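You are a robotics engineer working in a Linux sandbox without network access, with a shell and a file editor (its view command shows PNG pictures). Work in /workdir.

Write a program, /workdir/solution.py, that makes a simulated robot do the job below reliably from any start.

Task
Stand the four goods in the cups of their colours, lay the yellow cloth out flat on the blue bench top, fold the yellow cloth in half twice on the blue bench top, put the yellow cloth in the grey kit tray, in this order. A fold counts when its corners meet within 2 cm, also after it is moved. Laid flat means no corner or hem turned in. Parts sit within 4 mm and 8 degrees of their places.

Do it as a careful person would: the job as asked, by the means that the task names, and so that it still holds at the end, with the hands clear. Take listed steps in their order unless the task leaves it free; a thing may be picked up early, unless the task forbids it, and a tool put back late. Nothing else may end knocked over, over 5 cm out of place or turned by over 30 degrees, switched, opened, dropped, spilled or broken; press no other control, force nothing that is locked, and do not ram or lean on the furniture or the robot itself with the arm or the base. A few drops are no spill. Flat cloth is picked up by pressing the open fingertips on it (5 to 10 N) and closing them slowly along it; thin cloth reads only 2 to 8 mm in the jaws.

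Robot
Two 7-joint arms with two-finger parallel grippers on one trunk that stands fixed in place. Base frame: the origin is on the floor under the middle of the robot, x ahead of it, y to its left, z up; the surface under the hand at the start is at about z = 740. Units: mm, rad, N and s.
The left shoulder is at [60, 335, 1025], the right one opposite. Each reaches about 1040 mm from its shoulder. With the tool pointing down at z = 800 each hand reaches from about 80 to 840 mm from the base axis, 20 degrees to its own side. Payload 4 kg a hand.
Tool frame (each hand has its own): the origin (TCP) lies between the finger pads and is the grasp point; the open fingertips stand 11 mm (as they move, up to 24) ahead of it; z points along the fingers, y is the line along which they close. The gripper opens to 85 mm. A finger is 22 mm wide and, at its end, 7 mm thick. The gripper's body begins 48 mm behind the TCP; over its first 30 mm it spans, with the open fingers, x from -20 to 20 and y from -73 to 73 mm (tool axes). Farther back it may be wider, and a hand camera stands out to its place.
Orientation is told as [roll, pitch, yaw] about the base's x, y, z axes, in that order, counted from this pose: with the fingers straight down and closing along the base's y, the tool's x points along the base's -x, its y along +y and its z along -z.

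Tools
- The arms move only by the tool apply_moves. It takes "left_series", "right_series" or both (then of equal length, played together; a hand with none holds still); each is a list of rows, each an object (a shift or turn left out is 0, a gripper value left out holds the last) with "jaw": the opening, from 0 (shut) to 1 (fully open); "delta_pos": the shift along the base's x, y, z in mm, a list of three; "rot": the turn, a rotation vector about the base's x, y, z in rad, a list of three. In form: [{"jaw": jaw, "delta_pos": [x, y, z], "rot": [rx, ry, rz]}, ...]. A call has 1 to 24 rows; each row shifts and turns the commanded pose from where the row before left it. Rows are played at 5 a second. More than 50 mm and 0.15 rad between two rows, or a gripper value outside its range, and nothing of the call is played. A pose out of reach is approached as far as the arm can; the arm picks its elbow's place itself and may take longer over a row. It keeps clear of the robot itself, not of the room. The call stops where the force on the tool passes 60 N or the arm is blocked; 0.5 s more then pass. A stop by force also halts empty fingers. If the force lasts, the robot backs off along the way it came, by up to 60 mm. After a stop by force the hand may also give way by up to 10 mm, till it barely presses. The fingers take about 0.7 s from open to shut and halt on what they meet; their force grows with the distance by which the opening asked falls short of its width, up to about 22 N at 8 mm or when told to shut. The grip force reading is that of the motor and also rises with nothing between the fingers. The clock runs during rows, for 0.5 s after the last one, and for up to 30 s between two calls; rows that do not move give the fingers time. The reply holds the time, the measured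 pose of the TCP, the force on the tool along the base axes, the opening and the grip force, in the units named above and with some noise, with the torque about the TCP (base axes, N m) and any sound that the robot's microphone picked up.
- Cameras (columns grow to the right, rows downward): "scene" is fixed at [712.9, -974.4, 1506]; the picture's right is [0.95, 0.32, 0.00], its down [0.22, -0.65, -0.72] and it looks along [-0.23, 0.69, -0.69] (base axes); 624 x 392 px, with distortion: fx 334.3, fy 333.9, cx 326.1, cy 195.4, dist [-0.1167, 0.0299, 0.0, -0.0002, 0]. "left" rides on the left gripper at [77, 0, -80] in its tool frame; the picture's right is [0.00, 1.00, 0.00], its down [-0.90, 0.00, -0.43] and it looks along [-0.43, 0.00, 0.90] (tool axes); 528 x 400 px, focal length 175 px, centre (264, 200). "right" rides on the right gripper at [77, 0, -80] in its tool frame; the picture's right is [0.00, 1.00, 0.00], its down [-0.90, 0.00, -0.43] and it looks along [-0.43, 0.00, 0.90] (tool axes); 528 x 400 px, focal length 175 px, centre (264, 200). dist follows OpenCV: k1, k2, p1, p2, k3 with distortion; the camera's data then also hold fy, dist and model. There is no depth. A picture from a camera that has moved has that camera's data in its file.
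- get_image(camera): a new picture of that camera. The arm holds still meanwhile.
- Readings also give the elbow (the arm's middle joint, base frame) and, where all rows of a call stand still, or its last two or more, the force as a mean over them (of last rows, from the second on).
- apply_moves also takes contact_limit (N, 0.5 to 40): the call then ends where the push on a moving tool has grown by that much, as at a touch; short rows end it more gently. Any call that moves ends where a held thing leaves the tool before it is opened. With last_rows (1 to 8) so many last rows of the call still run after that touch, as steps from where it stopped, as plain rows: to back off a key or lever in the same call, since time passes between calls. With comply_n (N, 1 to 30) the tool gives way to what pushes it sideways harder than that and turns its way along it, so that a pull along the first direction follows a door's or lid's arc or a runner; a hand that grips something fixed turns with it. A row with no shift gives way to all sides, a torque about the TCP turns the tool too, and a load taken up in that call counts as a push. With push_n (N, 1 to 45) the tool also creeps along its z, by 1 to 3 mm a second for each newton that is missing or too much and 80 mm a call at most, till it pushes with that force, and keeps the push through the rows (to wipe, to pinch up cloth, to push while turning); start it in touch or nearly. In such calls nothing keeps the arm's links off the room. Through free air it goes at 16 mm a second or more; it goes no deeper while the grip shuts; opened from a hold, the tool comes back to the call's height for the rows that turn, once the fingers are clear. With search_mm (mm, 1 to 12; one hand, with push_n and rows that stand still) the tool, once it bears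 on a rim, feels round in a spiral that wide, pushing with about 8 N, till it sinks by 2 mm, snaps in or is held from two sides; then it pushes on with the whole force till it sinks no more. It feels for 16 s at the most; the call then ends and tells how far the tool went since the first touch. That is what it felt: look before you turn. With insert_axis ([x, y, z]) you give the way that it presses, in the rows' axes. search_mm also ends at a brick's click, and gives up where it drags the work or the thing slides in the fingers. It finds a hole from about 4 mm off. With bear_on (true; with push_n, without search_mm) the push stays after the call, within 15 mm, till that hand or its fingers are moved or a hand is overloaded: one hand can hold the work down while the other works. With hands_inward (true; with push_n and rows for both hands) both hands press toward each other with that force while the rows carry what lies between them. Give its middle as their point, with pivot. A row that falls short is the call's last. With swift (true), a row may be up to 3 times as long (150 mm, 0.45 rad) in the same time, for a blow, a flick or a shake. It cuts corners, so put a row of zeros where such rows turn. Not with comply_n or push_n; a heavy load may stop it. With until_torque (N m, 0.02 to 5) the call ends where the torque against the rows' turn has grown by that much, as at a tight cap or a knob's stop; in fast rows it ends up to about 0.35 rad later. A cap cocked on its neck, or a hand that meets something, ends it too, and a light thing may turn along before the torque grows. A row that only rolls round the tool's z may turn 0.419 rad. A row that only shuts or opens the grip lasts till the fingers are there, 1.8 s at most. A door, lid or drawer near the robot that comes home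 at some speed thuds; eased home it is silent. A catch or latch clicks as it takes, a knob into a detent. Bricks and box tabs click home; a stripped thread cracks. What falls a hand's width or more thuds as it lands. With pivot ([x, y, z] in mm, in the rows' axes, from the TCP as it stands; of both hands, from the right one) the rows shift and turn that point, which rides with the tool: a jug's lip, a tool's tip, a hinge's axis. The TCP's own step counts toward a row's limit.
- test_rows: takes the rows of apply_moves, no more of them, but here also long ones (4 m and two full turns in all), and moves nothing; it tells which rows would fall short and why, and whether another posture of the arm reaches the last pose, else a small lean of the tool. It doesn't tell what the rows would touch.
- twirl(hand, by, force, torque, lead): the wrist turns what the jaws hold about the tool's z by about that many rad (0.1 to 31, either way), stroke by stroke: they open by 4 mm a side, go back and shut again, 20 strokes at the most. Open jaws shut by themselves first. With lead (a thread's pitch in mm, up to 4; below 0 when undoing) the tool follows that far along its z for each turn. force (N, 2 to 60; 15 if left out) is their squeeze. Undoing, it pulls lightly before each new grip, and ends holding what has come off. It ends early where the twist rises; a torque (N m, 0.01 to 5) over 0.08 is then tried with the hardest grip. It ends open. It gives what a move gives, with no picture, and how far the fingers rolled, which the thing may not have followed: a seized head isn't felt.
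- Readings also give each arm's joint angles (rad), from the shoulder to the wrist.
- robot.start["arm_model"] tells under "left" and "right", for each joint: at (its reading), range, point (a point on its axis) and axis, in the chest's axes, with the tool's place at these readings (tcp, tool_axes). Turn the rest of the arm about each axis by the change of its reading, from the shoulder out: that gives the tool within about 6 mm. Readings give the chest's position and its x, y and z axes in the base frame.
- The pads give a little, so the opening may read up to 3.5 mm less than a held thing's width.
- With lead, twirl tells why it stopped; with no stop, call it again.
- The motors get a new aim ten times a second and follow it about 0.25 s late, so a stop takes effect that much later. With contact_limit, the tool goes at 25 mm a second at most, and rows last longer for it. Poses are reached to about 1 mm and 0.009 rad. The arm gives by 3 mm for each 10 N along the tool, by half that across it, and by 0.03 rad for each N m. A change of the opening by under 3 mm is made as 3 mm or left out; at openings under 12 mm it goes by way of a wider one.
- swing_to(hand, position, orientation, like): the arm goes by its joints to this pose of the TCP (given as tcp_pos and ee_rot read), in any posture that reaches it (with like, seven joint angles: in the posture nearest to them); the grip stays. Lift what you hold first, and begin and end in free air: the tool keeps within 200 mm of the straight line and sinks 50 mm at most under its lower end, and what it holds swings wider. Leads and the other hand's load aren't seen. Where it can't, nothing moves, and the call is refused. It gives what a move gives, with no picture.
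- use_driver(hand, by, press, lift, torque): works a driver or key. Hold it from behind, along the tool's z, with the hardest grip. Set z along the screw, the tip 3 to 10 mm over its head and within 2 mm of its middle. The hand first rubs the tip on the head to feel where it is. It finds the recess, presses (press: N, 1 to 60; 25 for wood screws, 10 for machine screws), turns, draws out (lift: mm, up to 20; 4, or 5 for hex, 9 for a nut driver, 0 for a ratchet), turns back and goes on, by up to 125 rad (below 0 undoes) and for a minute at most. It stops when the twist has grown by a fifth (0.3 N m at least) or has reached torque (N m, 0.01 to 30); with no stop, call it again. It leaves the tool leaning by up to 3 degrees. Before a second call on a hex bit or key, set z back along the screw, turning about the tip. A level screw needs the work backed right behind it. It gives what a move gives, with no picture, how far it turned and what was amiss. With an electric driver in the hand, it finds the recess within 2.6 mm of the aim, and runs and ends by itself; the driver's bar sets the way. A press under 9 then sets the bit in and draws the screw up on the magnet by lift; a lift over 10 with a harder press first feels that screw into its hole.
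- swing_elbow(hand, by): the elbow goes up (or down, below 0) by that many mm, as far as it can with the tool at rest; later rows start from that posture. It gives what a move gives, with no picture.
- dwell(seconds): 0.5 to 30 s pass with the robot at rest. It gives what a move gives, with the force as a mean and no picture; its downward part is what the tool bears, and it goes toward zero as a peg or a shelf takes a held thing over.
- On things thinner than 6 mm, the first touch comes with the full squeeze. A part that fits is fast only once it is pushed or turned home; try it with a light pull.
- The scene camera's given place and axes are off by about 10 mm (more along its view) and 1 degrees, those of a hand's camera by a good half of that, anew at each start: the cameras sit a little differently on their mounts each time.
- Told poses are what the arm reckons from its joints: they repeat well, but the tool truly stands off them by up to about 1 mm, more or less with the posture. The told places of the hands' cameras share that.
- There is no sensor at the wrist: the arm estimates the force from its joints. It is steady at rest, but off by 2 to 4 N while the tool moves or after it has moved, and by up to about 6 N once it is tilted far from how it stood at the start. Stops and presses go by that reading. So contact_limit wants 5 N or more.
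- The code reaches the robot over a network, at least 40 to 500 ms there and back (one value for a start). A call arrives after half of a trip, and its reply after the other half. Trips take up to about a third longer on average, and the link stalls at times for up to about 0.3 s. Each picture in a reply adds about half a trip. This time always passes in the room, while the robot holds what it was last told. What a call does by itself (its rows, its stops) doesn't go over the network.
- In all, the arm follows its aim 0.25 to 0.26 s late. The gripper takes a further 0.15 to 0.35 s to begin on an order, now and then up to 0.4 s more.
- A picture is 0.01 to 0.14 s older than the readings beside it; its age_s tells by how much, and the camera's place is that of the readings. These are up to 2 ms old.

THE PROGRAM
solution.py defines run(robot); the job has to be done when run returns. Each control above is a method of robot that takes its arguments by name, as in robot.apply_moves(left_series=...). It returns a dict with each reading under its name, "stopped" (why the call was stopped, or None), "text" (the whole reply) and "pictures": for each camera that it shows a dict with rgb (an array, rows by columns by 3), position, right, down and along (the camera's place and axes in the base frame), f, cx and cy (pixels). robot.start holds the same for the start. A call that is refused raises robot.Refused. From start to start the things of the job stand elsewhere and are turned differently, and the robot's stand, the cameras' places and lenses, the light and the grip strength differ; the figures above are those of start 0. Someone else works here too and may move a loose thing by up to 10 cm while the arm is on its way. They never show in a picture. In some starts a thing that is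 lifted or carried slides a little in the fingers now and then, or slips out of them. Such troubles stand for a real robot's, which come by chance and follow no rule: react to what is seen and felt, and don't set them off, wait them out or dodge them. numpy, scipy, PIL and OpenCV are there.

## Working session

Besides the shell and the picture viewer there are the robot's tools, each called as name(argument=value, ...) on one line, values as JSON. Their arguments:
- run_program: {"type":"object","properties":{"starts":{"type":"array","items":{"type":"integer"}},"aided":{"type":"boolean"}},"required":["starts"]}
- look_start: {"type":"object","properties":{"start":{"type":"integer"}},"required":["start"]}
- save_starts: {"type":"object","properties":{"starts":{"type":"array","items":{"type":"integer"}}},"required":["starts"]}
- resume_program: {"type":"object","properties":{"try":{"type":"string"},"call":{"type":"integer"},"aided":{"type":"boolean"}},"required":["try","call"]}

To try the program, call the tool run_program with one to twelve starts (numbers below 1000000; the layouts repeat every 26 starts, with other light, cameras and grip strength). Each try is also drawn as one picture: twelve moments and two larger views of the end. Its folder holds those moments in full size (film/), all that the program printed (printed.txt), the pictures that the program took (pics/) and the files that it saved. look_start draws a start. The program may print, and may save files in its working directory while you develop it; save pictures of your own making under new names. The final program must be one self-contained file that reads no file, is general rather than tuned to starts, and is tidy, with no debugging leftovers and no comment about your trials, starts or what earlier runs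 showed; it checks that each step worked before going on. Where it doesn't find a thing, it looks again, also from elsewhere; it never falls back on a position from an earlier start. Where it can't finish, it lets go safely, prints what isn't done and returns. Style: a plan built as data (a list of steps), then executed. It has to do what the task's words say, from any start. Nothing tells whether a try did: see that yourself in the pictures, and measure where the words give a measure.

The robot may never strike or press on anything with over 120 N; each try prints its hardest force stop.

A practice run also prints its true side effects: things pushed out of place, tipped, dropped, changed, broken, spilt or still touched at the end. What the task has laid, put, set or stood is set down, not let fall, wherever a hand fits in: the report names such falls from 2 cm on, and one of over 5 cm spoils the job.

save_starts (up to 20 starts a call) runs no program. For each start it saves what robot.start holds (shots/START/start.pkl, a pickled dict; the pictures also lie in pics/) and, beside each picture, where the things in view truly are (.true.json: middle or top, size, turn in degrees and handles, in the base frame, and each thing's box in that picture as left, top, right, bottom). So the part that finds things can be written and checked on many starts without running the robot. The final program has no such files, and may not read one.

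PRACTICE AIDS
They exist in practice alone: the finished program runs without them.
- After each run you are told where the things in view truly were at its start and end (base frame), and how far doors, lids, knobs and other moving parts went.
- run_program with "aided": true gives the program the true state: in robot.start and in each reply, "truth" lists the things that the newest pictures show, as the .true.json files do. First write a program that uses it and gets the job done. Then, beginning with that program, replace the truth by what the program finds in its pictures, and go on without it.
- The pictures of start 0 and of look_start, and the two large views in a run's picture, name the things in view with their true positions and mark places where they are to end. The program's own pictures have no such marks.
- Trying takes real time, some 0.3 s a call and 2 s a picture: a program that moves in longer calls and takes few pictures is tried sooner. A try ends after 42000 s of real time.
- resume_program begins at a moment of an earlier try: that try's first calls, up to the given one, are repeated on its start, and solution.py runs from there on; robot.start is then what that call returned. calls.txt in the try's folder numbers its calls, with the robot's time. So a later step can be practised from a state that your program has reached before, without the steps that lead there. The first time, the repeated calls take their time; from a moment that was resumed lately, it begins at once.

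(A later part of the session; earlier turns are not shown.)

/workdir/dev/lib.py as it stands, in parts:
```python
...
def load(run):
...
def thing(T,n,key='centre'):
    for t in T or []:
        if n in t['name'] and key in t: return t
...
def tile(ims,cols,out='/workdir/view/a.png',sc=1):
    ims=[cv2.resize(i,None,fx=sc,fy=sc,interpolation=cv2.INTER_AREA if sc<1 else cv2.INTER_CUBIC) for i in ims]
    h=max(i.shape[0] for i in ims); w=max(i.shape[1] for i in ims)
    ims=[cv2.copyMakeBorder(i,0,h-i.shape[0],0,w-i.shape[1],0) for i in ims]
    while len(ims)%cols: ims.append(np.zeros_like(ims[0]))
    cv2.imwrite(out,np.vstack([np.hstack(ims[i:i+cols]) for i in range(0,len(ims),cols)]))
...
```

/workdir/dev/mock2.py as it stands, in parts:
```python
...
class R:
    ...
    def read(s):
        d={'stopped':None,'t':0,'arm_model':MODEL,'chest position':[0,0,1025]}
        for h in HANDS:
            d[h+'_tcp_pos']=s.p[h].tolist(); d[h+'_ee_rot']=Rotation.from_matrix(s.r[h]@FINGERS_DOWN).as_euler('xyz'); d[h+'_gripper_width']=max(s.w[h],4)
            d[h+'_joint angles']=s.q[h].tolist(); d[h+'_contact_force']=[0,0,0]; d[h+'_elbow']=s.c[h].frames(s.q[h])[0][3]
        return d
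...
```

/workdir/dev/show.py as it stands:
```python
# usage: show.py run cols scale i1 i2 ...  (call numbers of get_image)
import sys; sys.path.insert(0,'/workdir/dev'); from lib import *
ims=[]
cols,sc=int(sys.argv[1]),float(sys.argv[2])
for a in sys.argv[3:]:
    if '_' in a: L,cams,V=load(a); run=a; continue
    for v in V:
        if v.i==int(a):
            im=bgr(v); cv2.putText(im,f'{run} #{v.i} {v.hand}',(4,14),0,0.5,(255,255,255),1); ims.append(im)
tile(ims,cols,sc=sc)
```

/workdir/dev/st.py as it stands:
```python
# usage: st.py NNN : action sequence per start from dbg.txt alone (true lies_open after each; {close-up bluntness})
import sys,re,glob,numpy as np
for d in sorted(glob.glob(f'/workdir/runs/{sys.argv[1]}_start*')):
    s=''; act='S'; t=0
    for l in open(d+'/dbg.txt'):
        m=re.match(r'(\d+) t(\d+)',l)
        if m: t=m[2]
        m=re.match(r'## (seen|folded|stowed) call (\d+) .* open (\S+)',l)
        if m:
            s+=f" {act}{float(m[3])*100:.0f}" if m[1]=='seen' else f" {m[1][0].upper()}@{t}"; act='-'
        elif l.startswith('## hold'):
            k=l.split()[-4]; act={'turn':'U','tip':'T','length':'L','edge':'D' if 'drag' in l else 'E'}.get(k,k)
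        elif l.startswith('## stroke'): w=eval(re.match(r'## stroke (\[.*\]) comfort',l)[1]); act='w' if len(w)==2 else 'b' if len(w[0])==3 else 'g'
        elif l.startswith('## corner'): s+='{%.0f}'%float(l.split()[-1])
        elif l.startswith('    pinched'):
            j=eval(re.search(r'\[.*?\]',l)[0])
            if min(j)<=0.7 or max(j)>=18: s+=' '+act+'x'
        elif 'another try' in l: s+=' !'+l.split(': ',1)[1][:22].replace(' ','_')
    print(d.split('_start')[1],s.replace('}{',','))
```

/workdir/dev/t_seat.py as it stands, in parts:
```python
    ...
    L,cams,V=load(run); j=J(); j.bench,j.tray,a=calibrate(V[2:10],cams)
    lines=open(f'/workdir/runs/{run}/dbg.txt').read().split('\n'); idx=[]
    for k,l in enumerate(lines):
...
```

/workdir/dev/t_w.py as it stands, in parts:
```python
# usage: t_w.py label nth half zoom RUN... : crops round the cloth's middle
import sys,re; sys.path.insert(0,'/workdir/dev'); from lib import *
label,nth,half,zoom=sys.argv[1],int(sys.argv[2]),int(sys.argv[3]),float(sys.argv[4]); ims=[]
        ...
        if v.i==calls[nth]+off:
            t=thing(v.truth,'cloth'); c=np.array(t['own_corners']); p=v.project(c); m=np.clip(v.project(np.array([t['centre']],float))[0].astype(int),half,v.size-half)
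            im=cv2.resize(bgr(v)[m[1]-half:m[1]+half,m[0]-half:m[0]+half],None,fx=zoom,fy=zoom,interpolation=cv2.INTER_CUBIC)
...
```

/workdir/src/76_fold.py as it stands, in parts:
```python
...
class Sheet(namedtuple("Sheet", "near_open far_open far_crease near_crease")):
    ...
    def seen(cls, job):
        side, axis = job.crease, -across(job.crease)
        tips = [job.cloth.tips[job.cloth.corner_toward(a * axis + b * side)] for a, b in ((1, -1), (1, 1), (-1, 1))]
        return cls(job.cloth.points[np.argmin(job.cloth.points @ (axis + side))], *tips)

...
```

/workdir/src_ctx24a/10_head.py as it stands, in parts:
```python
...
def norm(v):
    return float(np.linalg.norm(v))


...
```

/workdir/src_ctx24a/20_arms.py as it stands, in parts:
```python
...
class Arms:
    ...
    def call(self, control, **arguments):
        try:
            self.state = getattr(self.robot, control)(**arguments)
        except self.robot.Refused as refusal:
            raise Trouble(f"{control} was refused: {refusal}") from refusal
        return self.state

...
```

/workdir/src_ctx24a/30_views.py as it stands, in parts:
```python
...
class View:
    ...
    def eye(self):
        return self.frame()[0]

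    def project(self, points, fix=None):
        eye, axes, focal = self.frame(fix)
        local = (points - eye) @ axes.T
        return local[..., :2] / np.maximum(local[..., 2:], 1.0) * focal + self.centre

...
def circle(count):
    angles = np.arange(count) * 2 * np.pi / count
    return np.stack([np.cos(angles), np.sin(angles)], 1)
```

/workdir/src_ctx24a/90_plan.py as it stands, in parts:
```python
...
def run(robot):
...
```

```bash
cd /workdir && cat > dev/t_p.py <<'E'
# both corner pairs from fold 1 to the grip: x from the bench edge, offset lower-upper in the corner's frame (along crease, across), z's
import sys,glob,pickle,re,numpy as np
for d in sorted(sum((glob.glob('/workdir/runs/%s*'%a) for a in sys.argv[1:]),[])):
    near=pickle.load(open(d+'/job.pkl','rb'))['bench'][0]; rows=[]
    for line in open(d+'/dbg.txt'):
        m=re.match(r'## (folded|turned) call (\d+) (\[\[.*?\]\])',line)
        if m:
            c=np.array(eval(m[3]),float)
            if np.linalg.norm(c[:,None]-c,axis=2).max()<150: continue
            if m[1]=='folded': rows=[]
            rows.append((int(m[2]),c))
        if line.startswith('## res under') and rows:
            c=rows[-1][1]; o=np.argsort(c[:,0]); c0=rows[0][1]
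            n=sorted(o[:2],key=lambda k:c0[k,2]); f=sorted(o[2:],key=lambda k:c0[k,2]); print(d[-12:])
            for i,c in rows:
                u=(c[n].mean(0)-c[f].mean(0))[:2]; u/=np.linalg.norm(u); v=np.array([-u[1],u[0]])
                g=lambda p,s:'%4d | %3d %3d  z %3d %3d'%(c[p[0],0]-near,s*(c[p[0]]-c[p[1]])[:2]@u,(c[p[0]]-c[p[1]])[:2]@v,c[p[0],2]-740,c[p[1],2]-740)
                print('  %3d  near %s     far %s'%(i,g(n,1),g(f,-1)))
            rows=[]
E
python3 dev/t_p.py 098_start136 099
```

```text
098_start136
  200  near   29 |  -5  -1  z   1   6     far   28 |   2  -3  z   1   4
  211  near   58 |  -2   0  z   1   2     far  355 |   2  -2  z   1   4
  218  near   -6 | -12  -4  z -13  -4     far  278 |   3  -2  z   1   4
099_start143
  346  near   36 |  -1  -5  z   1   2     far   39 |   3  -8  z   1   6
  355  near   14 |   0  -8  z   1   1     far  301 |   3  -7  z   1   6
  364  near  -13 |   1  -8  z  -6  -6     far  272 |   2  -8  z   1   5
099_start144
  440  near   38 |  -2  -6  z   1   6     far   33 |  11   4  z   1   3
  449  near   10 |  -1  -7  z   1   7     far  297 |  11   3  z   1   4
  456  near   -8 |  -7 -10  z -10   2     far  273 |  11   3  z   1   3
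099_start145
  334  near   32 |   6   1  z   3   4     far   25 |  -3   8  z   1  10
  342  near    7 |   7  -1  z   4   5     far  297 |  -3   9  z   1  10
  349  near  -20 |   7  -1  z   2   4     far  272 |  -2   8  z   1  10
099_start146
  171  near   32 |   0  -2  z   1   3     far   33 |   1  -1  z   1   7
  180  near  105 |   0  -1  z   1   3     far  398 |   1  -2  z   1   7
  190  near  -17 |   0  -2  z  -2   3     far  274 |   1  -2  z   1   7
099_start147
  339  near   34 |   3   1  z   9  14     far   35 |   0  -3  z   4   5
  351  near   11 |   4   0  z   9  14     far  298 |   0  -4  z   4   5
  360  near  -16 |   4   0  z   7  13     far  274 |   0  -4  z   4   5
099_start148
  465  near   45 |  -7 -15  z   3   9     far   36 |   0   0  z   1   3
  476  near  124 |  -7 -15  z   3  10     far  400 |   0   0  z   1   3
  488  near   -2 |  -8 -15  z   3   9     far  273 |   0   0  z   1   3
099_start150
  264  near   38 |  16  14  z   1  12     far   37 |   2  -4  z   5   7
  272  near   10 |  16  14  z   1  12     far  300 |   2  -4  z   5   8
  279  near  -17 |  10  12  z -11  11     far  270 |   2  -3  z   4   7
  286  near  -15 |   1   8  z -19   9     far  260 |   2  -3  z   5   8
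099_start151
  217  near   30 |   5  -2  z   1   5     far   34 |  -2   9  z   1   9
  228  near    7 |   7  -2  z   1   5     far  297 |  -2   9  z   1  10
  235  near  -17 |   6  -1  z  -3   3     far  267 |  -1  10  z   1  10
099_start152
  202  near   35 |   9  -2  z   1   3     far   33 |  -5   0  z   1   2
  210  near    4 |   9  -4  z   1   3     far  294 |  -5   0  z   1   2
  217  near  -21 |   9  -4  z  -2   0     far  268 |  -6   0  z   1   2
099_start152
  415  near   36 |  14  -4  z   4  18     far   32 |   0   0  z   1  12
  422  near    6 |  14  -5  z   4  18     far  295 |   0   0  z   1  13
  429  near  -18 |  14  -5  z   4  18     far  269 |   0   0  z   1  12
099_start153
  324  near   29 |   0   3  z   1   1     far   35 |  -1  -2  z   3   4
  335  near  106 |  -2   3  z   1   1     far  393 |  -2  -2  z   3   3
  346  near  -19 |   0   4  z  -1  -6     far  268 |  -2  -2  z   4   3
099_start166
  187  near   30 |   0  -1  z   1   5     far   36 |   7   0  z   1   2
  195  near  104 |   1   0  z   1   5     far  396 |   8  -1  z   1   2
  207  near  -16 |   0  -1  z  -3   4     far  275 |   7  -2  z   1   2
```

```bash
cd /workdir && cat src/73_smooth.py src/74_spread.py; cat dev/t_f1.py; python3 dev/t_f1.py 099; python3 dev/st.py 099 | cut -c1-420
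```

```text
# ---------------------------------------------------------------- smoothing the cloth with the fingertips

# By how much a corner falls short of a right angle's tip, at most, if it lies flat, and if only its tip stands up.
SHARP, UPRIGHT = 5.0, 8.5


def stroke_poses(hand, way, yaw):
    """Poses of one orientation with the shut fingertips just above the places along a way."""
    rot = max((reaching(hand, at(xy, BENCH_Z), yaw) for xy in way), key=slant).rot
    return [Pose(at(xy, BENCH_Z + 5) - rot[:, 2] * fingertip(0.0), rot, 0.0) for xy in way]


def stroke_options(job, hand, way):
    """The hand's poses along a way at its three best yaws, as (comfort, poses)."""
    options = []
    for twist in np.arange(8) * np.pi / 4:
        poses = stroke_poses(hand, way, heading(way[-1] - way[0]) + twist)
        comfort = min(30.0, 3 * clearance(job, poses), *(ease(hand, pose.pos, pose.rot) for pose in poses))
        options.append((comfort - 6 * abs(np.cos(twist)) - 25 * slant(poses[0]) - 100 * (comfort < 0), poses))
    return sorted(options, key=lambda option: -option[0])[:3]


def plan_strokes(job, ways):
    """Share two ways out to the hands and turn each hand as suits it best. Returns the comfort and the poses."""
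    options = []
    for order in itertools.permutations(ways):
        choices = [stroke_options(job, hand, way) for hand, way in zip(HANDS, order)]
        for (first, left), (second, right) in itertools.product(*choices):
            pairs = [dict(zip(HANDS, poses)) for poses in zip(left, right)]
            gap = min(map(arm_gap, pairs + [hovering(pairs[0]), hovering(pairs[-1])]))
            options.append((first + second + min(gap, 20) - 100 * (gap < 0), {"left": left, "right": right}))
    return max(options, key=lambda option: option[0])


def start_stroke(job, way, push):
    """Touch the cloth at the start of a way with the shut fingertips of the hand that suits it best. Returns that hand
    and its poses along the way at the height of the touch."""
    comfort, hand, poses = max(((comfort - 20 * arm_cost, hand, poses) for arm_cost, hand in enumerate(HANDS)
                                for comfort, poses in stroke_options(job, hand, way)), key=lambda option: option[0])
    if comfort < -50:
        return None, []
    debug_stroke({hand: poses}, push)
    approach(job, {hand: poses[0]})
    job.go({hand: Pose(), "rows": 3}, push_n=push)
    return hand, [pose._replace(pos=pose.pos + job.arms.pos(hand) - poses[0].pos) for pose in poses]


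def end_stroke(job, poses):
    job.go({**{hand: Pose(job.arms.pos(hand) + 40 * UP) for hand in poses}, "step": 20}, hovering(poses))
    look_at_cloth(job)


def tug(job, k):
    """Press a fingertip on the very tip of the cloth's corner k and draw it outward, which opens a pleat behind it."""
    outline = job.cloth
    outward = unit(outline.frame[k] - outline.middle)
    tip = outline.points[np.argmax(outline.points @ outward)]
    hand, poses = start_stroke(job, [tip - 2 * outward, outline.frame[k] + 14 * outward], 4.0)
    if hand:
        job.go({hand: poses[1], "step": 8}, push_n=4.0)
        end_stroke(job, {hand: poses[1]})


def brush(job, k):
    """Sweep a fingertip outward just above the cloth's corner k, which turns a flap on top of it out,
    and press that flat."""
    corner, gap = job.cloth.frame[k], job.cloth.corner_gaps[k]
    hand, poses = start_stroke(job, [corner + depth * unit(job.cloth.middle - corner) for depth in (2 * gap + 28, 12, 2)], 3.0)
    if hand:
        start, end, tip = (Pose(pose.pos + 3 * UP) for pose in poses)
        job.go({hand: start}, {hand: end, "step": 8})
        job.go({hand: tip, "rows": 4}, push_n=5.0)
        end_stroke(job, {hand: poses[2]})


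def corner_spot(outline, k, depth):
    """The place nearest to the frame's corner k that lies this deep inside the outline."""
    corner = outline.frame[k % 4]
    grid = corner + np.stack(np.meshgrid(*[np.arange(-120.0, 121, 3)] * 2), -1).reshape(-1, 2)
    for xy in grid[np.argsort(np.linalg.norm(grid - corner, axis=1))]:
        if outline.depth(xy) >= depth:
            return xy
    return outline.middle


def plan_tow(job, outline, k):
    """Poses for both hands that draw the cloth away by the corners of side k, or None if there is no room for it."""
    first, second = (corner_spot(outline, k + j, 15.0) for j in (0, 1))
    edge = unit(second - first)
    outward = -across(edge)
    wider = np.clip((CLOTH - 35 - norm(second - first)) / 2, 0, 10) * edge
    for distance in (90.0, 65.0, 40.0):
        if cloth_room(job, outline.frame[[k, (k + 1) % 4]] + distance * outward).min() > -12:
            comfort, poses = plan_strokes(job, [[xy, xy + distance / 2 * outward + side * wider, xy + distance * outward + side * wider]
                                               for xy, side in ((first, -1), (second, 1))])
            if comfort > -50:
                return poses
    return None


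def tow(job, k):
    """Press the shut fingertips on the corners of side k and draw the cloth along, which straightens all that trails."""
    arms, poses = job.arms, plan_tow(job, job.cloth, k)
    if not poses:
        return
    debug_stroke(poses)
    approach(job, {hand: path[0] for hand, path in poses.items()})
    job.go({**{hand: Pose() for hand in HANDS}, "rows": 3}, push_n=4.5)
    shifts = {hand: arms.pos(hand) - path[0].pos for hand, path in poses.items()}
    job.go(*({**{hand: Pose(path[k].pos + shifts[hand]) for hand, path in poses.items()}, "step": 12} for k in (1, 2)), push_n=4.5)
    job.cloth_place = job.cloth.middle + (poses["left"][-1].pos - poses["left"][0].pos)[:2]
    end_stroke(job, {hand: path[-1] for hand, path in poses.items()})


def is_square(outline):
    """Whether the outline is the cloth's whole square, with no hem turned in."""
    debug("square?", outline.spread, outline.sides, outline.corner_gaps, outline.raggedness)
    return outline.spread > 0.97 and outline.sides.min() > CLOTH - 11 and outline.raggedness < 5 + 0.7 * outline.corner_gaps.max()


def shortfall(job, k):
    """By how much the cloth's corner k is blunt; unless it plainly is, look at it closely."""
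    if job.cloth.corner_gaps[k] > 14:
        return job.cloth.corner_gaps[k]
    xy = np.minimum(job.cloth.frame[k], [job.bench.far - 100, job.bench.left - 170])
    job.shift(with_parked({"left": overhead(xy, 240)}))
    gap = bluntness(job.look("left"), job.cloth, k)
    debug_corner(job, k, gap)
    return gap


def open_corner(job, way):
    """Work on the corner that lies in a direction until it is sharp. Returns by how much it stays blunt."""
    for remedy in (tug, brush, tug, None):
        k = job.cloth.corner_toward(way)
        gap = shortfall(job, k)
        if not remedy or not SHARP < gap < 36:
            return gap
        remedy(job, k)


def smooth_cloth(job, direction, tolerance):
    """Tow the cloth against the direction of its lay, to the sides and forward while that may help, and open its
    corners. Returns the directions of the corners that stay turned in, or None if it needs another lay anyway."""
    for _ in range(2):
        for way, least in zip((-direction, across(direction), -across(direction), direction), (0.72, 0.85, 0.88, 0.9)):
            if is_square(job.cloth) or job.cloth.spread < least:
                break
            k = job.cloth.side_toward(way)
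            if job.cloth.corner_gaps[[k, (k + 1) % 4]].max() < 26:
                tow(job, k)
        if job.cloth.spread < 0.91 or job.cloth.corner_gaps.max() > 36:
            return None
        blunt = [way for way in job.cloth.frame - job.cloth.middle if open_corner(job, way) > tolerance]
        if blunt or is_square(job.cloth):
            return blunt
    return None
# ---------------------------------------------------------------- spreading the cloth

# One lift and lay: by a "tip" alone, by the two ends of the "length", or by the corners of an "edge";
# a "turn" is a lift by two opposite sides after which the cloth is laid the other side up.
Lift = namedtuple("Lift", "kind hold lay")


def tip_grip(outline, index, opening=48.0):
    """A grip that closes across a tip of the outline."""
    tip = outline.points[index]
    flanks = outline.points[(index + np.r_[-22:-8, 9:23]) % len(outline.points)]
    inward = unit(flanks.mean(0) - tip)
    return Grip(tip + 26 * inward, heading(inward), opening)


def flank_grip(outline, index, partner, opening):
    """A grip on the edge beside a tip, on the side that lies farther from the line to the partner tip."""
    points = outline.points
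    flanks = [points[(index + way * np.array([26, 36, 46])) % len(points)][::way] for way in (1, -1)]
    axis = unit(points[partner] - points[index])
    before, place, after = max(flanks, key=lambda flank: abs(cross(axis, flank[1] - points[index])))
    inward = across(unit(after - before))
    return Grip(place + 12 * inward, heading(inward), opening)


def corner_grip(outline, index, partner, opening):
    """A grip at a corner that closes along the edge toward the partner corner, with the inner finger at rest."""
    if outline.angles(50.0)[index] < 1.2:
        return tip_grip(outline, index)
    corner = outline.points[index]
    edge = unit(outline.points[partner] - corner)
    inward = across(edge) * np.sign(cross(edge, outline.middle - corner))
    xy = corner + edge * (opening / 2 + 5) + 11 * inward
    for _ in range(20):
        inner, outer = (outline.depth(xy + side * opening / 2 * edge) for side in (1, -1))
        if inner < 8:
            xy = xy + 1.5 * inward
        elif outer < 4:
            xy = xy + 1.5 * edge
    return Grip(xy, heading(inward), opening, opening / 2 * edge)


def edge_pairs(outline, last):
    """Pairs of corners, as (cost, first, second), ordered by how much they look like the ends of one of the
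    cloth's own edges. What trailed in the last lay hung lowest, so it is a true corner."""
    points, angles = outline.points, outline.angles(30.0)
    ahead = points @ last.lay.direction if last else np.zeros(len(points))
    ahead = (ahead - ahead.min()) / (200 if outline.spread > 0.92 else 15)
    pairs = []
    for first, second in itertools.permutations(outline.corners, 2):
        chord = points[second] - points[first]
        offsets = cross(outline.between(first, second) - points[first], unit(chord))
        if 210 < norm(chord) < 345 and offsets.max() < 70:
            cost = max(CLOTH - 5 - norm(chord), 3 * (norm(chord) - CLOTH - 8), 0) / 25
            cost += offsets.max() / 12 - offsets.min() / 25 + ahead[[first, second]].min()
            bluntness = np.maximum(np.abs(angles[[first, second]] - np.pi / 2) - 0.2, 0).sum()
            pairs.append((cost + bluntness * (2 if outline.spread > 0.6 else 1), first, second))
    return sorted(pairs)


def has_side_hem(outline, line):
    """Whether nearly flat cloth is narrower along a line than across it. Such a hem stays turned in while the cloth
    hangs from that line, so the cloth is laid askew, for the hands to reach one of its long edges next."""
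    sides = np.roll(outline.sides, -outline.side_toward(across(line)))
    return outline.spread > 0.88 and sides[::2].max() < sides[1::2].min() - 15


def lift_by_two(job, kind, grips):
    """The lift by two grips, laid sideways on, or None if the arms cannot make it."""
    def lays_for(hold):
        body = cross(along(hold.heading), job.cloth.middle - hold.middle)
        signs = [np.sign(body) * (1 if kind == "turn" else -1)] if abs(body) > 40 else [1, -1]
        length = 230.0 if kind == "turn" else 295 * min(1.0, 295 / hold.span)
        width, angles, drags = max(hold.span, CLOTH), [0, 0.3, -0.3], []
        if kind == "edge" and has_side_hem(job.cloth, along(hold.heading)):
            angles = [0.75, -0.75, 0.5, -0.5]
        elif kind == "edge" and job.cloth.spread > 0.8 and -1 in signs:
            drags = plan_drags(job, width, 305.0, (60, 35))
        return drags + plan_landings(job, np.pi / 2 + np.array(angles), hold.span, width, length, [460, 400, 340], signs)

    hold, lay, comfort = best_hold(job, grips, lays_for)
    debug("comfort", comfort)
    return Lift(kind, hold, lay) if comfort > 0 and hold.span > 165 else None


def side_grips(outline, k, share, inset, opening):
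    """Grips that close along side k, at a share of its length, and along the opposite side, straight across."""
    return [Grip(point + inset * inward, heading(inward), opening)
            for point, inward in (outline.side_point(k, share), outline.side_point((k + 2) % 4, 1 - share))]


def lift_to_turn(job, way, opening):
    """The lift that turns the cloth over. It leaves a wide flap with the corner that lies in this direction on top."""
    k = job.cloth.corner_toward(way)
    options = sorted([(k, 0.22), ((k - 1) % 4, 0.78)], key=lambda side: abs(job.cloth.side_point(*side)[1][0]))
    return next(filter(None, (lift_by_two(job, "turn", side_grips(job.cloth, *side, 12.0, opening)) for side in options)), None)


def lift_by_edge(job, last, limit, opening):
    outline = job.cloth
    for cost, first, second in edge_pairs(outline, last)[:4]:
        debug("pair", cost, outline.points[first].round(), outline.points[second].round())
        grips = [corner_grip(outline, first, second, opening), corner_grip(outline, second, first, opening)]
        lift = cost < limit and lift_by_two(job, "edge", grips)
        if lift:
            lift.hold.slack = np.clip(CLOTH - 8 - norm(outline.points[first] - outline.points[second]), 0, 14)
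            return lift
    return None


def lift_by_length(job, last, opening):
    """One grip is taken beside the blunter end, so that the two free corners do not come to lie on each other."""
    outline, points = job.cloth, job.cloth.points
    distances = np.linalg.norm(points[:, None] - points, axis=2)
    ends = np.unravel_index(distances.argmax(), distances.shape)
    if distances.max() < 290:
        return None
    if last.kind == "tip":
        sharp, blunt = sorted(ends, key=lambda end: -points[end] @ last.lay.direction)
    else:
        sharp, blunt = sorted(ends, key=lambda end: outline.angles(60.0)[end])
    second = flank_grip(outline, blunt, sharp, opening) if distances.max() > 350 else tip_grip(outline, blunt)
    return lift_by_two(job, "length", [tip_grip(outline, sharp), second])


def lift_by_tip(job, last, opening, skip):
    """The lift by the tip that trailed last, else by another one, else by a place within the outline,
    leaving out so many that have failed."""
    outline = job.cloth
    merits = np.linalg.norm(outline.points - outline.middle, axis=1) - 12 * outline.angles(24.0)
    if last:
        merits -= outline.points @ last.lay.direction
    tips = sorted({*outline.corners, merits.argmax()}, key=lambda index: -merits[index])
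    grips = [tip_grip(outline, index, opening) for index in tips[:4]]
    grips += [Grip((point + outline.middle) / 2, yaw, opening)
              for point in [outline.middle, *outline.points[tips[:4]]] for yaw in job.tray.yaw + np.array([0, np.pi / 2])]
    lays = plan_landings(job, [0.0, -0.5], 0.0, 220, 410.0, [490, 450, 410], [1])
    holds = (best_hold(job, [grip], lambda _: lays) for grip in grips if outline.depth(grip.xy) > 0)
    lifts = list(itertools.islice((Lift("tip", hold, lay) for hold, lay, comfort in holds if comfort > -5), skip + 1))
    if not lifts:
        raise Trouble("the cloth lies out of reach")
    return lifts[skip % len(lifts)]


def next_lift(job, history, misses, blunt):
    """Choose how to lift the cloth next. Hung from one tip, it shows a true corner; hung by its length, a second
    one next to it; hung by these two, it opens. A narrow grip takes the top layer alone but may miss."""
    spread, last, kinds = job.cloth.spread, (history or [None])[-1], [lift.kind for lift in history]
    opening = (44.0 if spread > 0.85 else 40.0 if spread > 0.56 else 36.0) + 5 * min(misses, 4)
    lift = blunt and lift_to_turn(job, blunt[0], opening)
    patience = 9 if spread > 0.8 else 6
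    if spread > 0.56 and kinds[-patience:] != ["edge"] * patience or kinds[-1:] == ["length"]:
        lift = lift or lift_by_edge(job, last, 9.0, opening)
    elif kinds[-1:] != ["edge"]:
        lift = lift_by_edge(job, last, 1.2, opening)
    # Where the first rounds have not opened the cloth, it is hung from two tips in turn.
    second_tip = kinds.count("tip") > 2 and kinds[-1] == "tip" != kinds[-2]
    if not lift and kinds[-1:] != ["length"] and "tip" in kinds[-3:] and not second_tip:
        lift = lift_by_length(job, last, opening)
    return lift or lift_by_tip(job, last, (40.0 if kinds.count("tip") > 1 else 48.0) + 6 * min(misses, 5), misses // 2)


def spread_cloth(job):
    """Lift and lay the cloth, each time by better corners, and smooth it until it lies flat and ready to fold."""
    history, misses = [], 0
    for _ in range(40):
        try:
            look_at_cloth(job)
            last = history[-1] if history else None
            turns, blunt = [lift.kind for lift in history].count("turn"), None
            if not last or last.kind != "turn":
                blunt = smooth_cloth(job, last.lay.direction if last else along(0.0), UPRIGHT + 4 * (turns > 3))
            if blunt == [] and plan_first_fold(job):
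                return
            lift = next_lift(job, history, misses, blunt)
            debug_hold(lift.hold, lift.lay, lift.kind)
            if not pinch(job, lift.hold):
                misses += 1
                continue
            hang_and_lay(job, lift.hold, lift.lay)
            open_hands(job, {hand: SIDE[hand] * norm(grip.draw) * along(lift.lay.heading)
                             for hand, grip in lift.hold.grips.items()}, 56.0)
            history, misses = history + [lift], 0
            job.cloth_place = lift.lay.end - (205 if lift.kind == "tip" else 140) * lift.lay.direction
        except Trouble as trouble:
            note(f"The cloth needs another try: {trouble}.")
            free_hands(job)
            history, misses = [], misses + 1
            if misses > 7:
                break
    raise Trouble("the cloth does not lie flat")
# usage: t_f1.py NNN.. : flat state before fold 1, pair offsets (upper - lower) after it: along crease (y), toward the open side, z
import sys,re,glob,numpy as np
for run in sys.argv[1:]:
  for d in sorted(glob.glob(f'/workdir/runs/{run}_start*')):
    flat=None; pin=''; hold=None; gaps=[]
    for l in open(d+'/dbg.txt'):
        if l.startswith('    pinched'): pin=l.split('pinched')[1].strip()
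        if l.startswith('## corner'): gaps.append(float(l.split()[-1]))
        if l.startswith('## hold'): hold=l
        m=re.match(r'## (seen|folded) call (\d+) (\[\[.*\]\]) (\[.*?\]) open (\S+)',l)
        if not m: continue
        c=np.array(eval(m[3]),float); o=float(m[5])
        if m[1]=='seen': flat=c if o>0.9 else None; D=eval(m[4]); continue
        if flat is None: continue
        pairs=[(0,1),(2,3)] if np.linalg.norm(c[0]-c[1])<100 else [(1,2),(3,0)]
        pairs.sort(key=lambda p:-c[p[0],1])
        a=(c[list(pairs[0])].mean(0)-c[list(pairs[1])].mean(0))[:2]; a/=np.linalg.norm(a); R=np.array([[a[0],a[1],0],[-a[1],a[0],0],[0,0,1]])
        halves=[(pairs[0][0],pairs[1][1]),(pairs[0][1],pairs[1][0])]
        halves.sort(key=lambda h:-flat[list(h),0].sum())  # the far half comes to lie below
        lo,up=halves
        f=lambda v:'(%3d %3d %3d)'%tuple(np.round(R@v))
        sh=(flat[list(up)].mean(0)-flat[list(lo)].mean(0))[:2]; e=(flat[up[0]]-flat[up[1]]+flat[lo[0]]-flat[lo[1]])[:2]; e/=np.linalg.norm(e)
        print(run,d.split('_start')[1],m[2],D[:4],'shear %3.0f'%(sh@e),'z',(flat[[up[0],lo[0],up[1],lo[1]],2]-740).astype(int).tolist(),'L',f(c[up[0]]-c[lo[0]]),'R',f(c[up[1]]-c[lo[1]]),'len',int(np.linalg.norm(c[up[0]]-c[up[1]])),int(np.linalg.norm(c[lo[0]]-c[lo[1]])),pin.split(']')[0][1:],hold.split()[-1])
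        flat=None
099 143 346 [313, 304, 302, 311] shear  12 z [1, 8, 3, 1] L (  1   6   1) R (  3   9   5) len 312 314 4.3, 3.6 drag
099 144 440 [311, 312, 302, 307] shear   9 z [2, 12, 1, 1] L (  2   6   5) R ( 11  -4   2) len 305 314 2.5, 2.8 drag
099 145 334 [311, 312, 315, 312] shear  -7 z [1, 1, 5, 6] L ( -7  -1   1) R ( -4  -8   9) len 312 315 2.8, 2.8 drag
099 146 171 [307, 308, 316, 316] shear   5 z [1, 1, 5, 3] L (  0   3   2) R (  1   2   6) len 316 317 3.2, 2.4 drag
099 147 339 [311, 300, 313, 311] shear  -5 z [10, 1, 1, 1] L ( -4  -1   5) R (  0   4   1) len 309 313 2.5, 2.8 drag
099 148 465 [310, 307, 303, 304] shear  10 z [4, 1, 1, 2] L (  8  15   6) R (  1   0   2) len 311 304 2.7, 3.4 drag
099 150 264 [290, 290, 315, 309] shear -15 z [12, 12, 1, 1] L (-17 -15  11) R (  3   4   2) len 296 316 2.7, 2.7 drag
099 151 217 [314, 308, 318, 313] shear   5 z [1, 1, 0, 1] L ( -6   2   4) R ( -2 -10   8) len 312 316 2.8, 2.3 drag
099 152 202 [316, 311, 309, 312] shear -12 z [1, 5, 1, 2] L ( -9   3   2) R ( -6   0   1) len 313 316 3.5, 2.9 drag
099 152 415 [316, 309, 311, 295] shear  -5 z [14, 1, 8, 4] L (-14   5  14) R (  0   0  11) len 302 316 3.2, 2.9 drag
099 153 324 [314, 315, 314, 303] shear  -4 z [1, 1, 1, 2] L ( -1   3   0) R ( -2   2   1) len 315 314 2.9, 2.9 drag
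099 166 187 [301, 317, 312, 316] shear   5 z [5, 4, 1, 4] L ( -1   1   4) R (  7   1   1) len 309 317 3.7, 2.8 drag
143  !it_slid_in_the_fingers S21 T39 L47 E53 L44 E87 w91 w93{1,6} g93{6} b93{6} g93{6,1,6} g94{5} w98{1,3,10} g99{2,2} E94 w97{3,1,4,2} F@631 F@730 S@861
144  S22 T54 L56 E77 L57 E84 T46 L58 E76 w79 E73 E93 w97{9} g98{2,0} g98{12} b98{9} g98{9,0} U75 E94 w99{2,2,1,10} g99{10} b99{10} g97 U73 E94 w99{4,1,10} g99{9} b99{9} g99{8,-0} F@858 F@963
145  !it_slid_in_the_fingers !it_slid_in_the_fingers S20 T39 L29 E46 L42 E47 T43 L41 E75 w92 w94 !left_hand_out_of_reach w98{2,11} g98{11} b98{4,2,1} w99{2,3,2,1} F@717 F@831 S@994
146  S21 T49 L61 E96 w99{2,1,4,2} F@354 F@480 S@643
147  !stopped_in_row_10_(rig S18 T29 L34 T30 L55 E65 L43 E68 T44 T29 L28 E58 E88 w97{3,2,3,2} F@735 F@851 S@981
148  S22 T41 L50 E94 w98{4,2} g98 b98 g98{6} g99{3} U76 E95 w99 g100 b100{6} g100{10,2,4,0} U79 E96 w98{0,2} g99 b99 g99{1} U74 E95 w97{3,1,1} g98 b99{9} g98{10} U80 E96 w98{1,4,10} g99 b99{10} g99{10,1} F@868 F@981
149  !stopped_in_row_3_(righ S22 T49 L54 E76 L59 E85 T51 L49 T37 T51 L44 E78 E84 w88 w91 w92{4,12} g91{5} b92{6} g92{6,2,1} w93 w93 w93{1,6} g92{6} b92{6} g92{6,2,1} D85 w91 w92 w93{1,5,0,2}
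150  S21 T35 L50 E79 w83 E94 g95{3,-2} g97 b97{10} g98{5,8} g98{8} b98{8} g98{8} F@499 F@625 S@763
151  S20 T37 L57 E80 E75 w83 D92 w98 w98{2,-1,-1,2} F@446 F@560 S@691
152  S26 T39 L37 Ex E36 E88 w93 w97{2,1,-2,2} F@347 F@442 S@553 -24 -24 T22 T24 T44 L48 E67 L47 E92 w97{3,-0,1,1} F@836 F@931
153  !it_slid_in_the_fingers !stopped_in_row_4_(righ !stopped_in_row_6_(righ !stopped_in_row_4_(righ !stopped_in_row_18_(rig !stopped_in_row_2_(righ !stopped_in_row_18_(rig !stopped_in_row_4_(righ !stopped_in_row_13_(rig S21 T39 L47 E66 E93 w99{3,2,1,1} F@582 F@697 S@819 !stopped_in_row_14_(rig !stopped_in_row_13_(rig !stopped_in_row_13_(rig !stopped_in_row_13_(rig !stopped_in_row_2_(righ !stopped_in_row_13_(rig
166  S22 T32 L54 E93 w99{-1,3,1,0} F@315 F@426 S@549
```

```bash
cd /workdir && cat > dev/t_k.py <<'E'
# close-ups of corner checks: usage t_k.py mingap RUN.. ; shows true offset of the corner from the ideal
import sys,re; sys.path.insert(0,'/workdir/dev'); from lib import *
ims=[]; half=26; zoom=3.8
for d in sorted(sum((glob.glob('/workdir/runs/%s*'%a) for a in sys.argv[2:]),[])):
    calls={int(a):float(g) for a,g in re.findall(r'## corner (\d+) \d+ (\S+)',open(d+'/dbg.txt').read())}
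    L,cams,V=load(os.path.basename(d))
    for v in V:
        if v.i in calls:
            c=np.array(thing(v.truth,'cloth')['own_corners']); c=c[np.linalg.norm(c[:,:2]-v.eye[:2],axis=1).argmin()]
            if calls[v.i]<float(sys.argv[1]) and c[2]<748: continue
            p=v.project(c[None])[0]; m=np.clip(p.astype(int),half,v.size-half)
            im=cv2.resize(bgr(v)[m[1]-half:m[1]+half,m[0]-half:m[0]+half],None,fx=zoom,fy=zoom,interpolation=cv2.INTER_CUBIC)
            cv2.circle(im,tuple(int(x) for x in (p-m+half+0.5)*zoom),2,(0,0,255),1)
            cv2.putText(im,'%s #%d g%.0f z%.0f'%(d[-3:],v.i,calls[v.i],c[2]-740),(4,14),0,0.5,(255,255,255),1); ims.append(im)
print(len(ims)); tile(ims[:48],8)
E
python3 dev/t_k.py 5 099
```

```text
48
```

View /workdir/view/a.png

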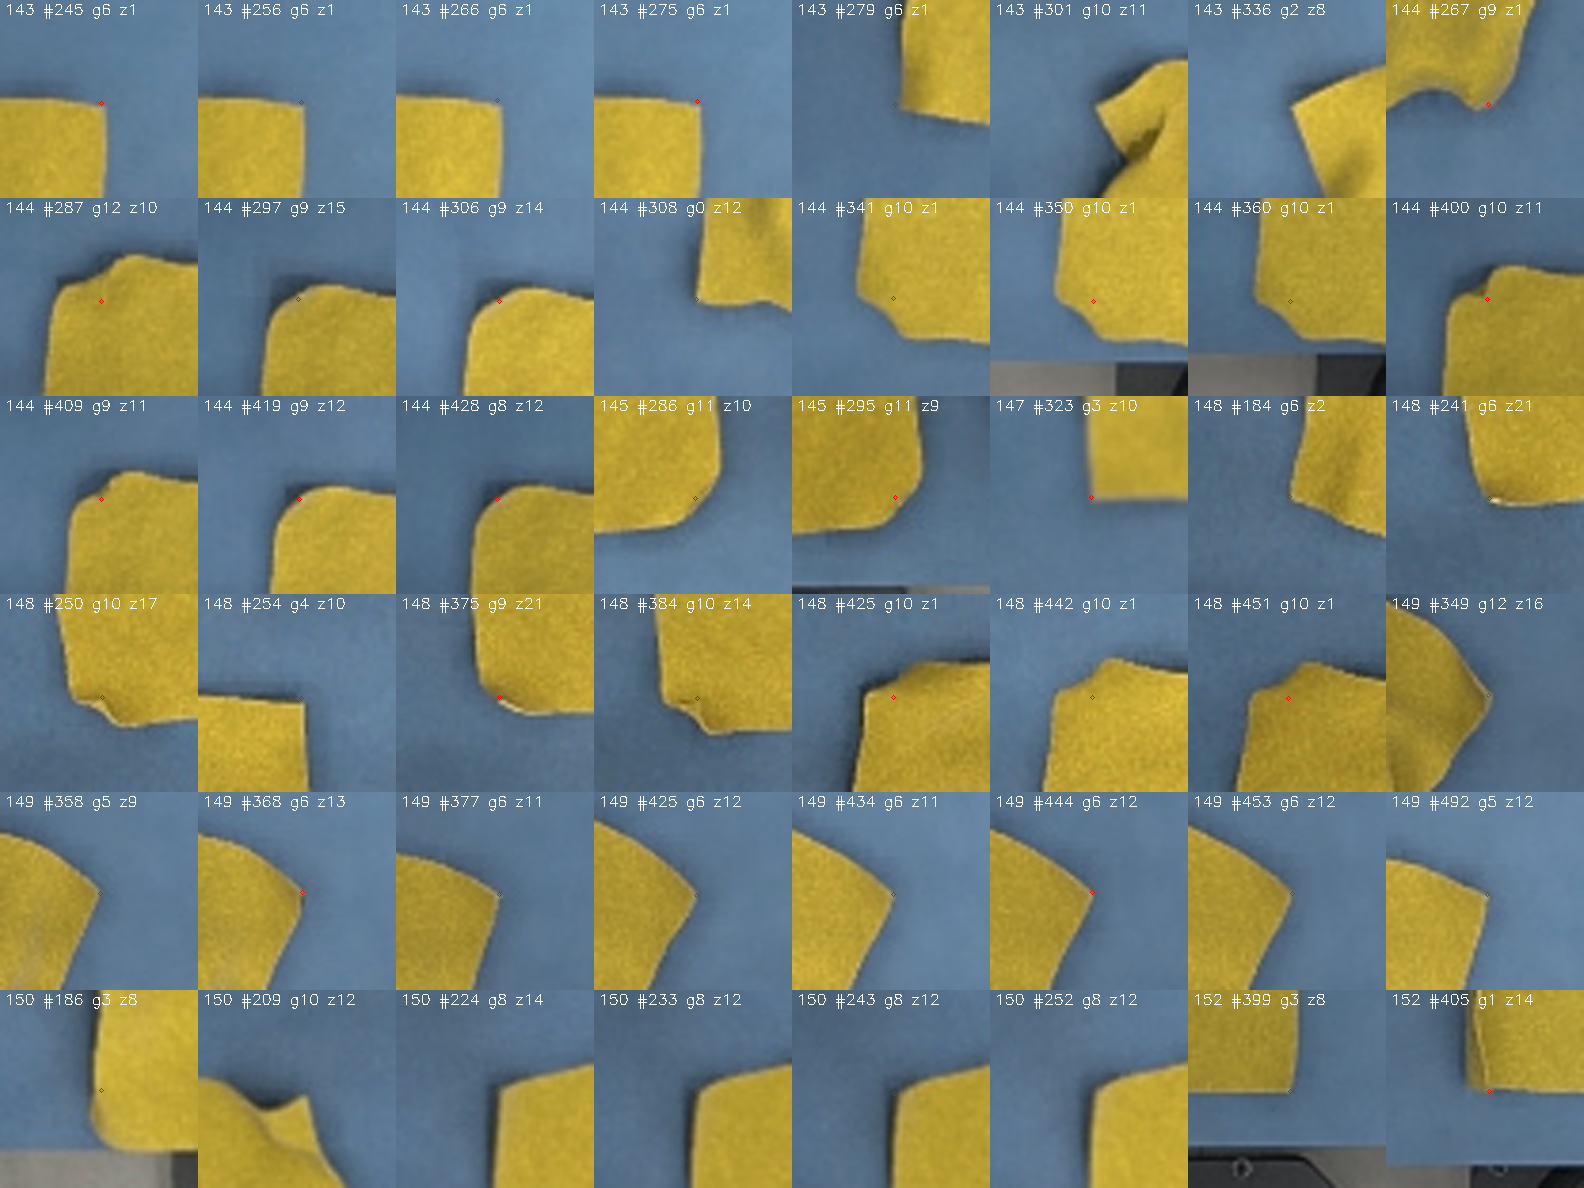

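```bash
cd /workdir && cat > dev/t_h.py <<'E'
# history of one true corner: usage t_h.py RUN:call(last close-up of it)[:upto] ...
import sys,re; sys.path.insert(0,'/workdir/dev'); from lib import *
ims=[]; half=22; zoom=3.0
for a in sys.argv[1:]:
    run,call,*up=a.split(':'); call=int(call); up=int(up[0]) if up else call
    L,cams,V=load(run); v=[v for v in V if v.i==call][0]
    k=np.linalg.norm(np.array(thing(v.truth,'cloth')['own_corners'])[:,:2]-v.eye[:2],axis=1).argmin()
    act='S'; seen={}; pts=[]; last=None
    for l in open(f'/workdir/runs/{run}/dbg.txt'):
        m=re.match(r"## hold \d+ (\{.*\}) span.* (tip|length|edge|turn|fold) ",l)
        if m: act=m[2]; pts=[g[:2] for g in eval(m[1]).values()]
        m=re.match(r"## stroke (\[.*\]\]\]) comfort",l)
        if m: s=eval(m[1]); act='tow' if len(s)==2 else 'tug' if len(s[0])==2 else 'brush'; pts=[p[0] for p in s]
        m=re.match(r'## seen call (\d+) (\[\[.*?\]\])',l)
        if m:
            d=min([norm(np.array(p)-last[:2]) for p in pts],default=0) if last is not None else 0
            if d<70 or act not in('tow','tug','brush'): seen[int(m[1])]='%s %d'%(act,d)
            last=np.array(eval(m[2]))[k]
    n=0
    for v in V:
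        if v.i in seen and v.i<=up:
            c=np.array(thing(v.truth,'cloth')['own_corners'])[k]
            p=v.project(c[None])[0]; m=np.clip(p.astype(int),half,v.size-half)
            im=cv2.resize(bgr(v)[m[1]-half:m[1]+half,m[0]-half:m[0]+half],None,fx=zoom,fy=zoom,interpolation=cv2.INTER_CUBIC)
            cv2.circle(im,tuple(int(x) for x in (p-m+half+0.5)*zoom),2,(0,0,255),1)
            cv2.putText(im,'%s z%.0f'%(seen[v.i],c[2]-740),(2,12),0,0.42,(255,255,255),1); cv2.putText(im,'%s #%d'%(run[-3:],v.i),(2,128),0,0.42,(255,255,255),1); ims.append(im); n+=1
    ims+=[np.zeros_like(im)]*(-n%12)
tile(ims,12)
E
python3 dev/st.py 098 | cut -c1-300; grep "## corner" runs/098_start140/dbg.txt | head -12 | tr '\n' ' '; python3 dev/t_h.py 099_start144:306 099_start148:250 099_start150:252 099_start145:295:305 099_start149:377 099_start143:301:340
```

```text
118  S22 T59 L53 E78 L45 E60 E54 T44 L50 E48 T45 T46 L42 E44 L44 E46 T40 T34 L37 E73 E91 w97
123  S22 T49 L51 Ex E51 E76 w80 E95 w100{2,2,4,1} F@358 F@458 S@577
124  S21 T50 L45 E60 E56 E63 E92 w98{9} g99{2,3,4,1} F@463 F@576 S@709
126  S26 T44 L47 E71 E72 w83 D92 w98{3,1,1,-0} F@447 -x -x F@589 S@719 -23 -23 T26 T27 T32 L51 E92
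131  !stopped_in_row_3_(righ !stopped_in_row_5_(righ !stopped_in_row_7_(righ S23 T32 L47 E72 L54 E93 w96 w91{2,6,6,6,6,2,1} w99{1,3,3,3} F@528 F@622 S@729
133  S24 T49 L56 E78 L49 E67 E64 E70 E69 E70 E67 T34 L32 E48 L48 E48 T36 T45 L37 E47 L37 E85 w95 w98{-0,2,-3,5}
136  S19 T34 L44 E48 L64 E94 w98{-2,3,5} g98{5,2} F@367 -x F@492 S@641
138  S22 T26 T51 L47 E88 w93 w98 w98{3,2,4,5} g99{2} F@397 F@500 S@614
139  !stopped_in_row_5_(righ !stopped_in_row_13_(rig S19 T40 L54 E96 w98{3,3} g99 b99 g99{3} U76 E95 w99{11} g99{11} b100{5} g100{6,3,1,0} F@635 -x F@775
140  S22 T34 L42 T33 L44 E85 w93 w94{2,11} g94 b95{3,7} g94{5} b94{5} U72 E95 w99{3,4} g99 b99{10} g99{10,2} U75 E96 w100{10} g99{10} b99{10} g99{10,1,2,1} U75 E90 w96
141  !it_slid_in_the_fingers S18 T40 L45 E66 E94 w100{3,5,5,4,0} F@399 F@493 S@604
142  !it_slid_in_the_fingers S22 T57 L49 E67 E93 w99{1,1,3,4} F@427 F@536 S@660
## corner 210 0 1.63 ## corner 212 1 10.94 ## corner 229 2 2.98 ## corner 231 3 6.78 ## corner 246 3 5.42 ## corner 258 3 4.59 ## corner 287 0 3.14 ## corner 289 1 4.33 ## corner 308 2 9.91 ## corner 319 2 10.04 ## corner 321 3 2.33 ## corner 358 0 9.89 
```

View /workdir/view/a.png

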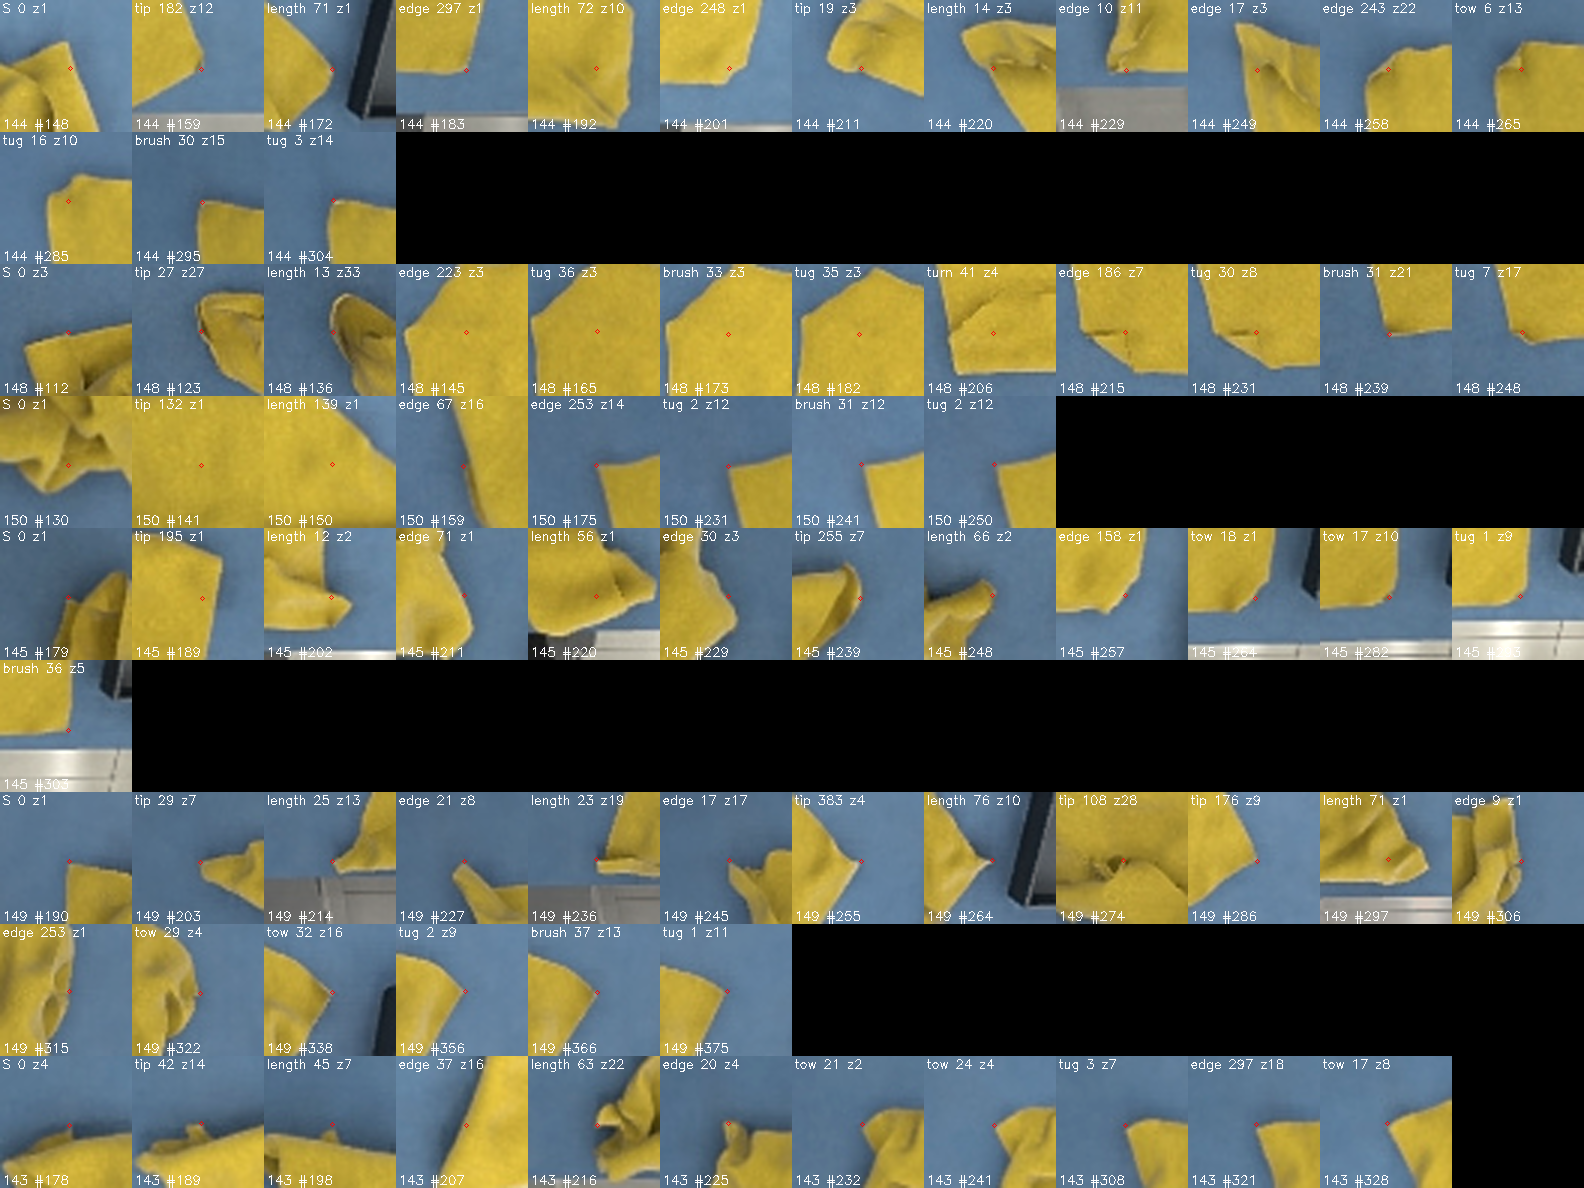

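```bash
cd /workdir; for s in 145 146 143; do grep -E "## res (hanging|over|down|out)" runs/099_start$s/dbg.txt | awk '{printf "%s %s; ", $3,$5}'; echo; done; python3 dev/show.py 4 0.75 099_start145 448 449 456 457 099_start146 289 290 297 298 099_start143 457 458 464 465
```

```text
down 373; out 377; hanging 450; over 454; down 456; out 460; 
down 216; out 224; hanging 289; over 295; down 297; out 301; 
down 389; out 393; hanging 458; over 462; down 464; out 468; 
```

```bash
cd /workdir && python3 dev/show.py 4 0.75 099_start145 450 454 456 457 099_start146 289 295 297 298 099_start143 458 462 464 465
```

```text
(no output)
```

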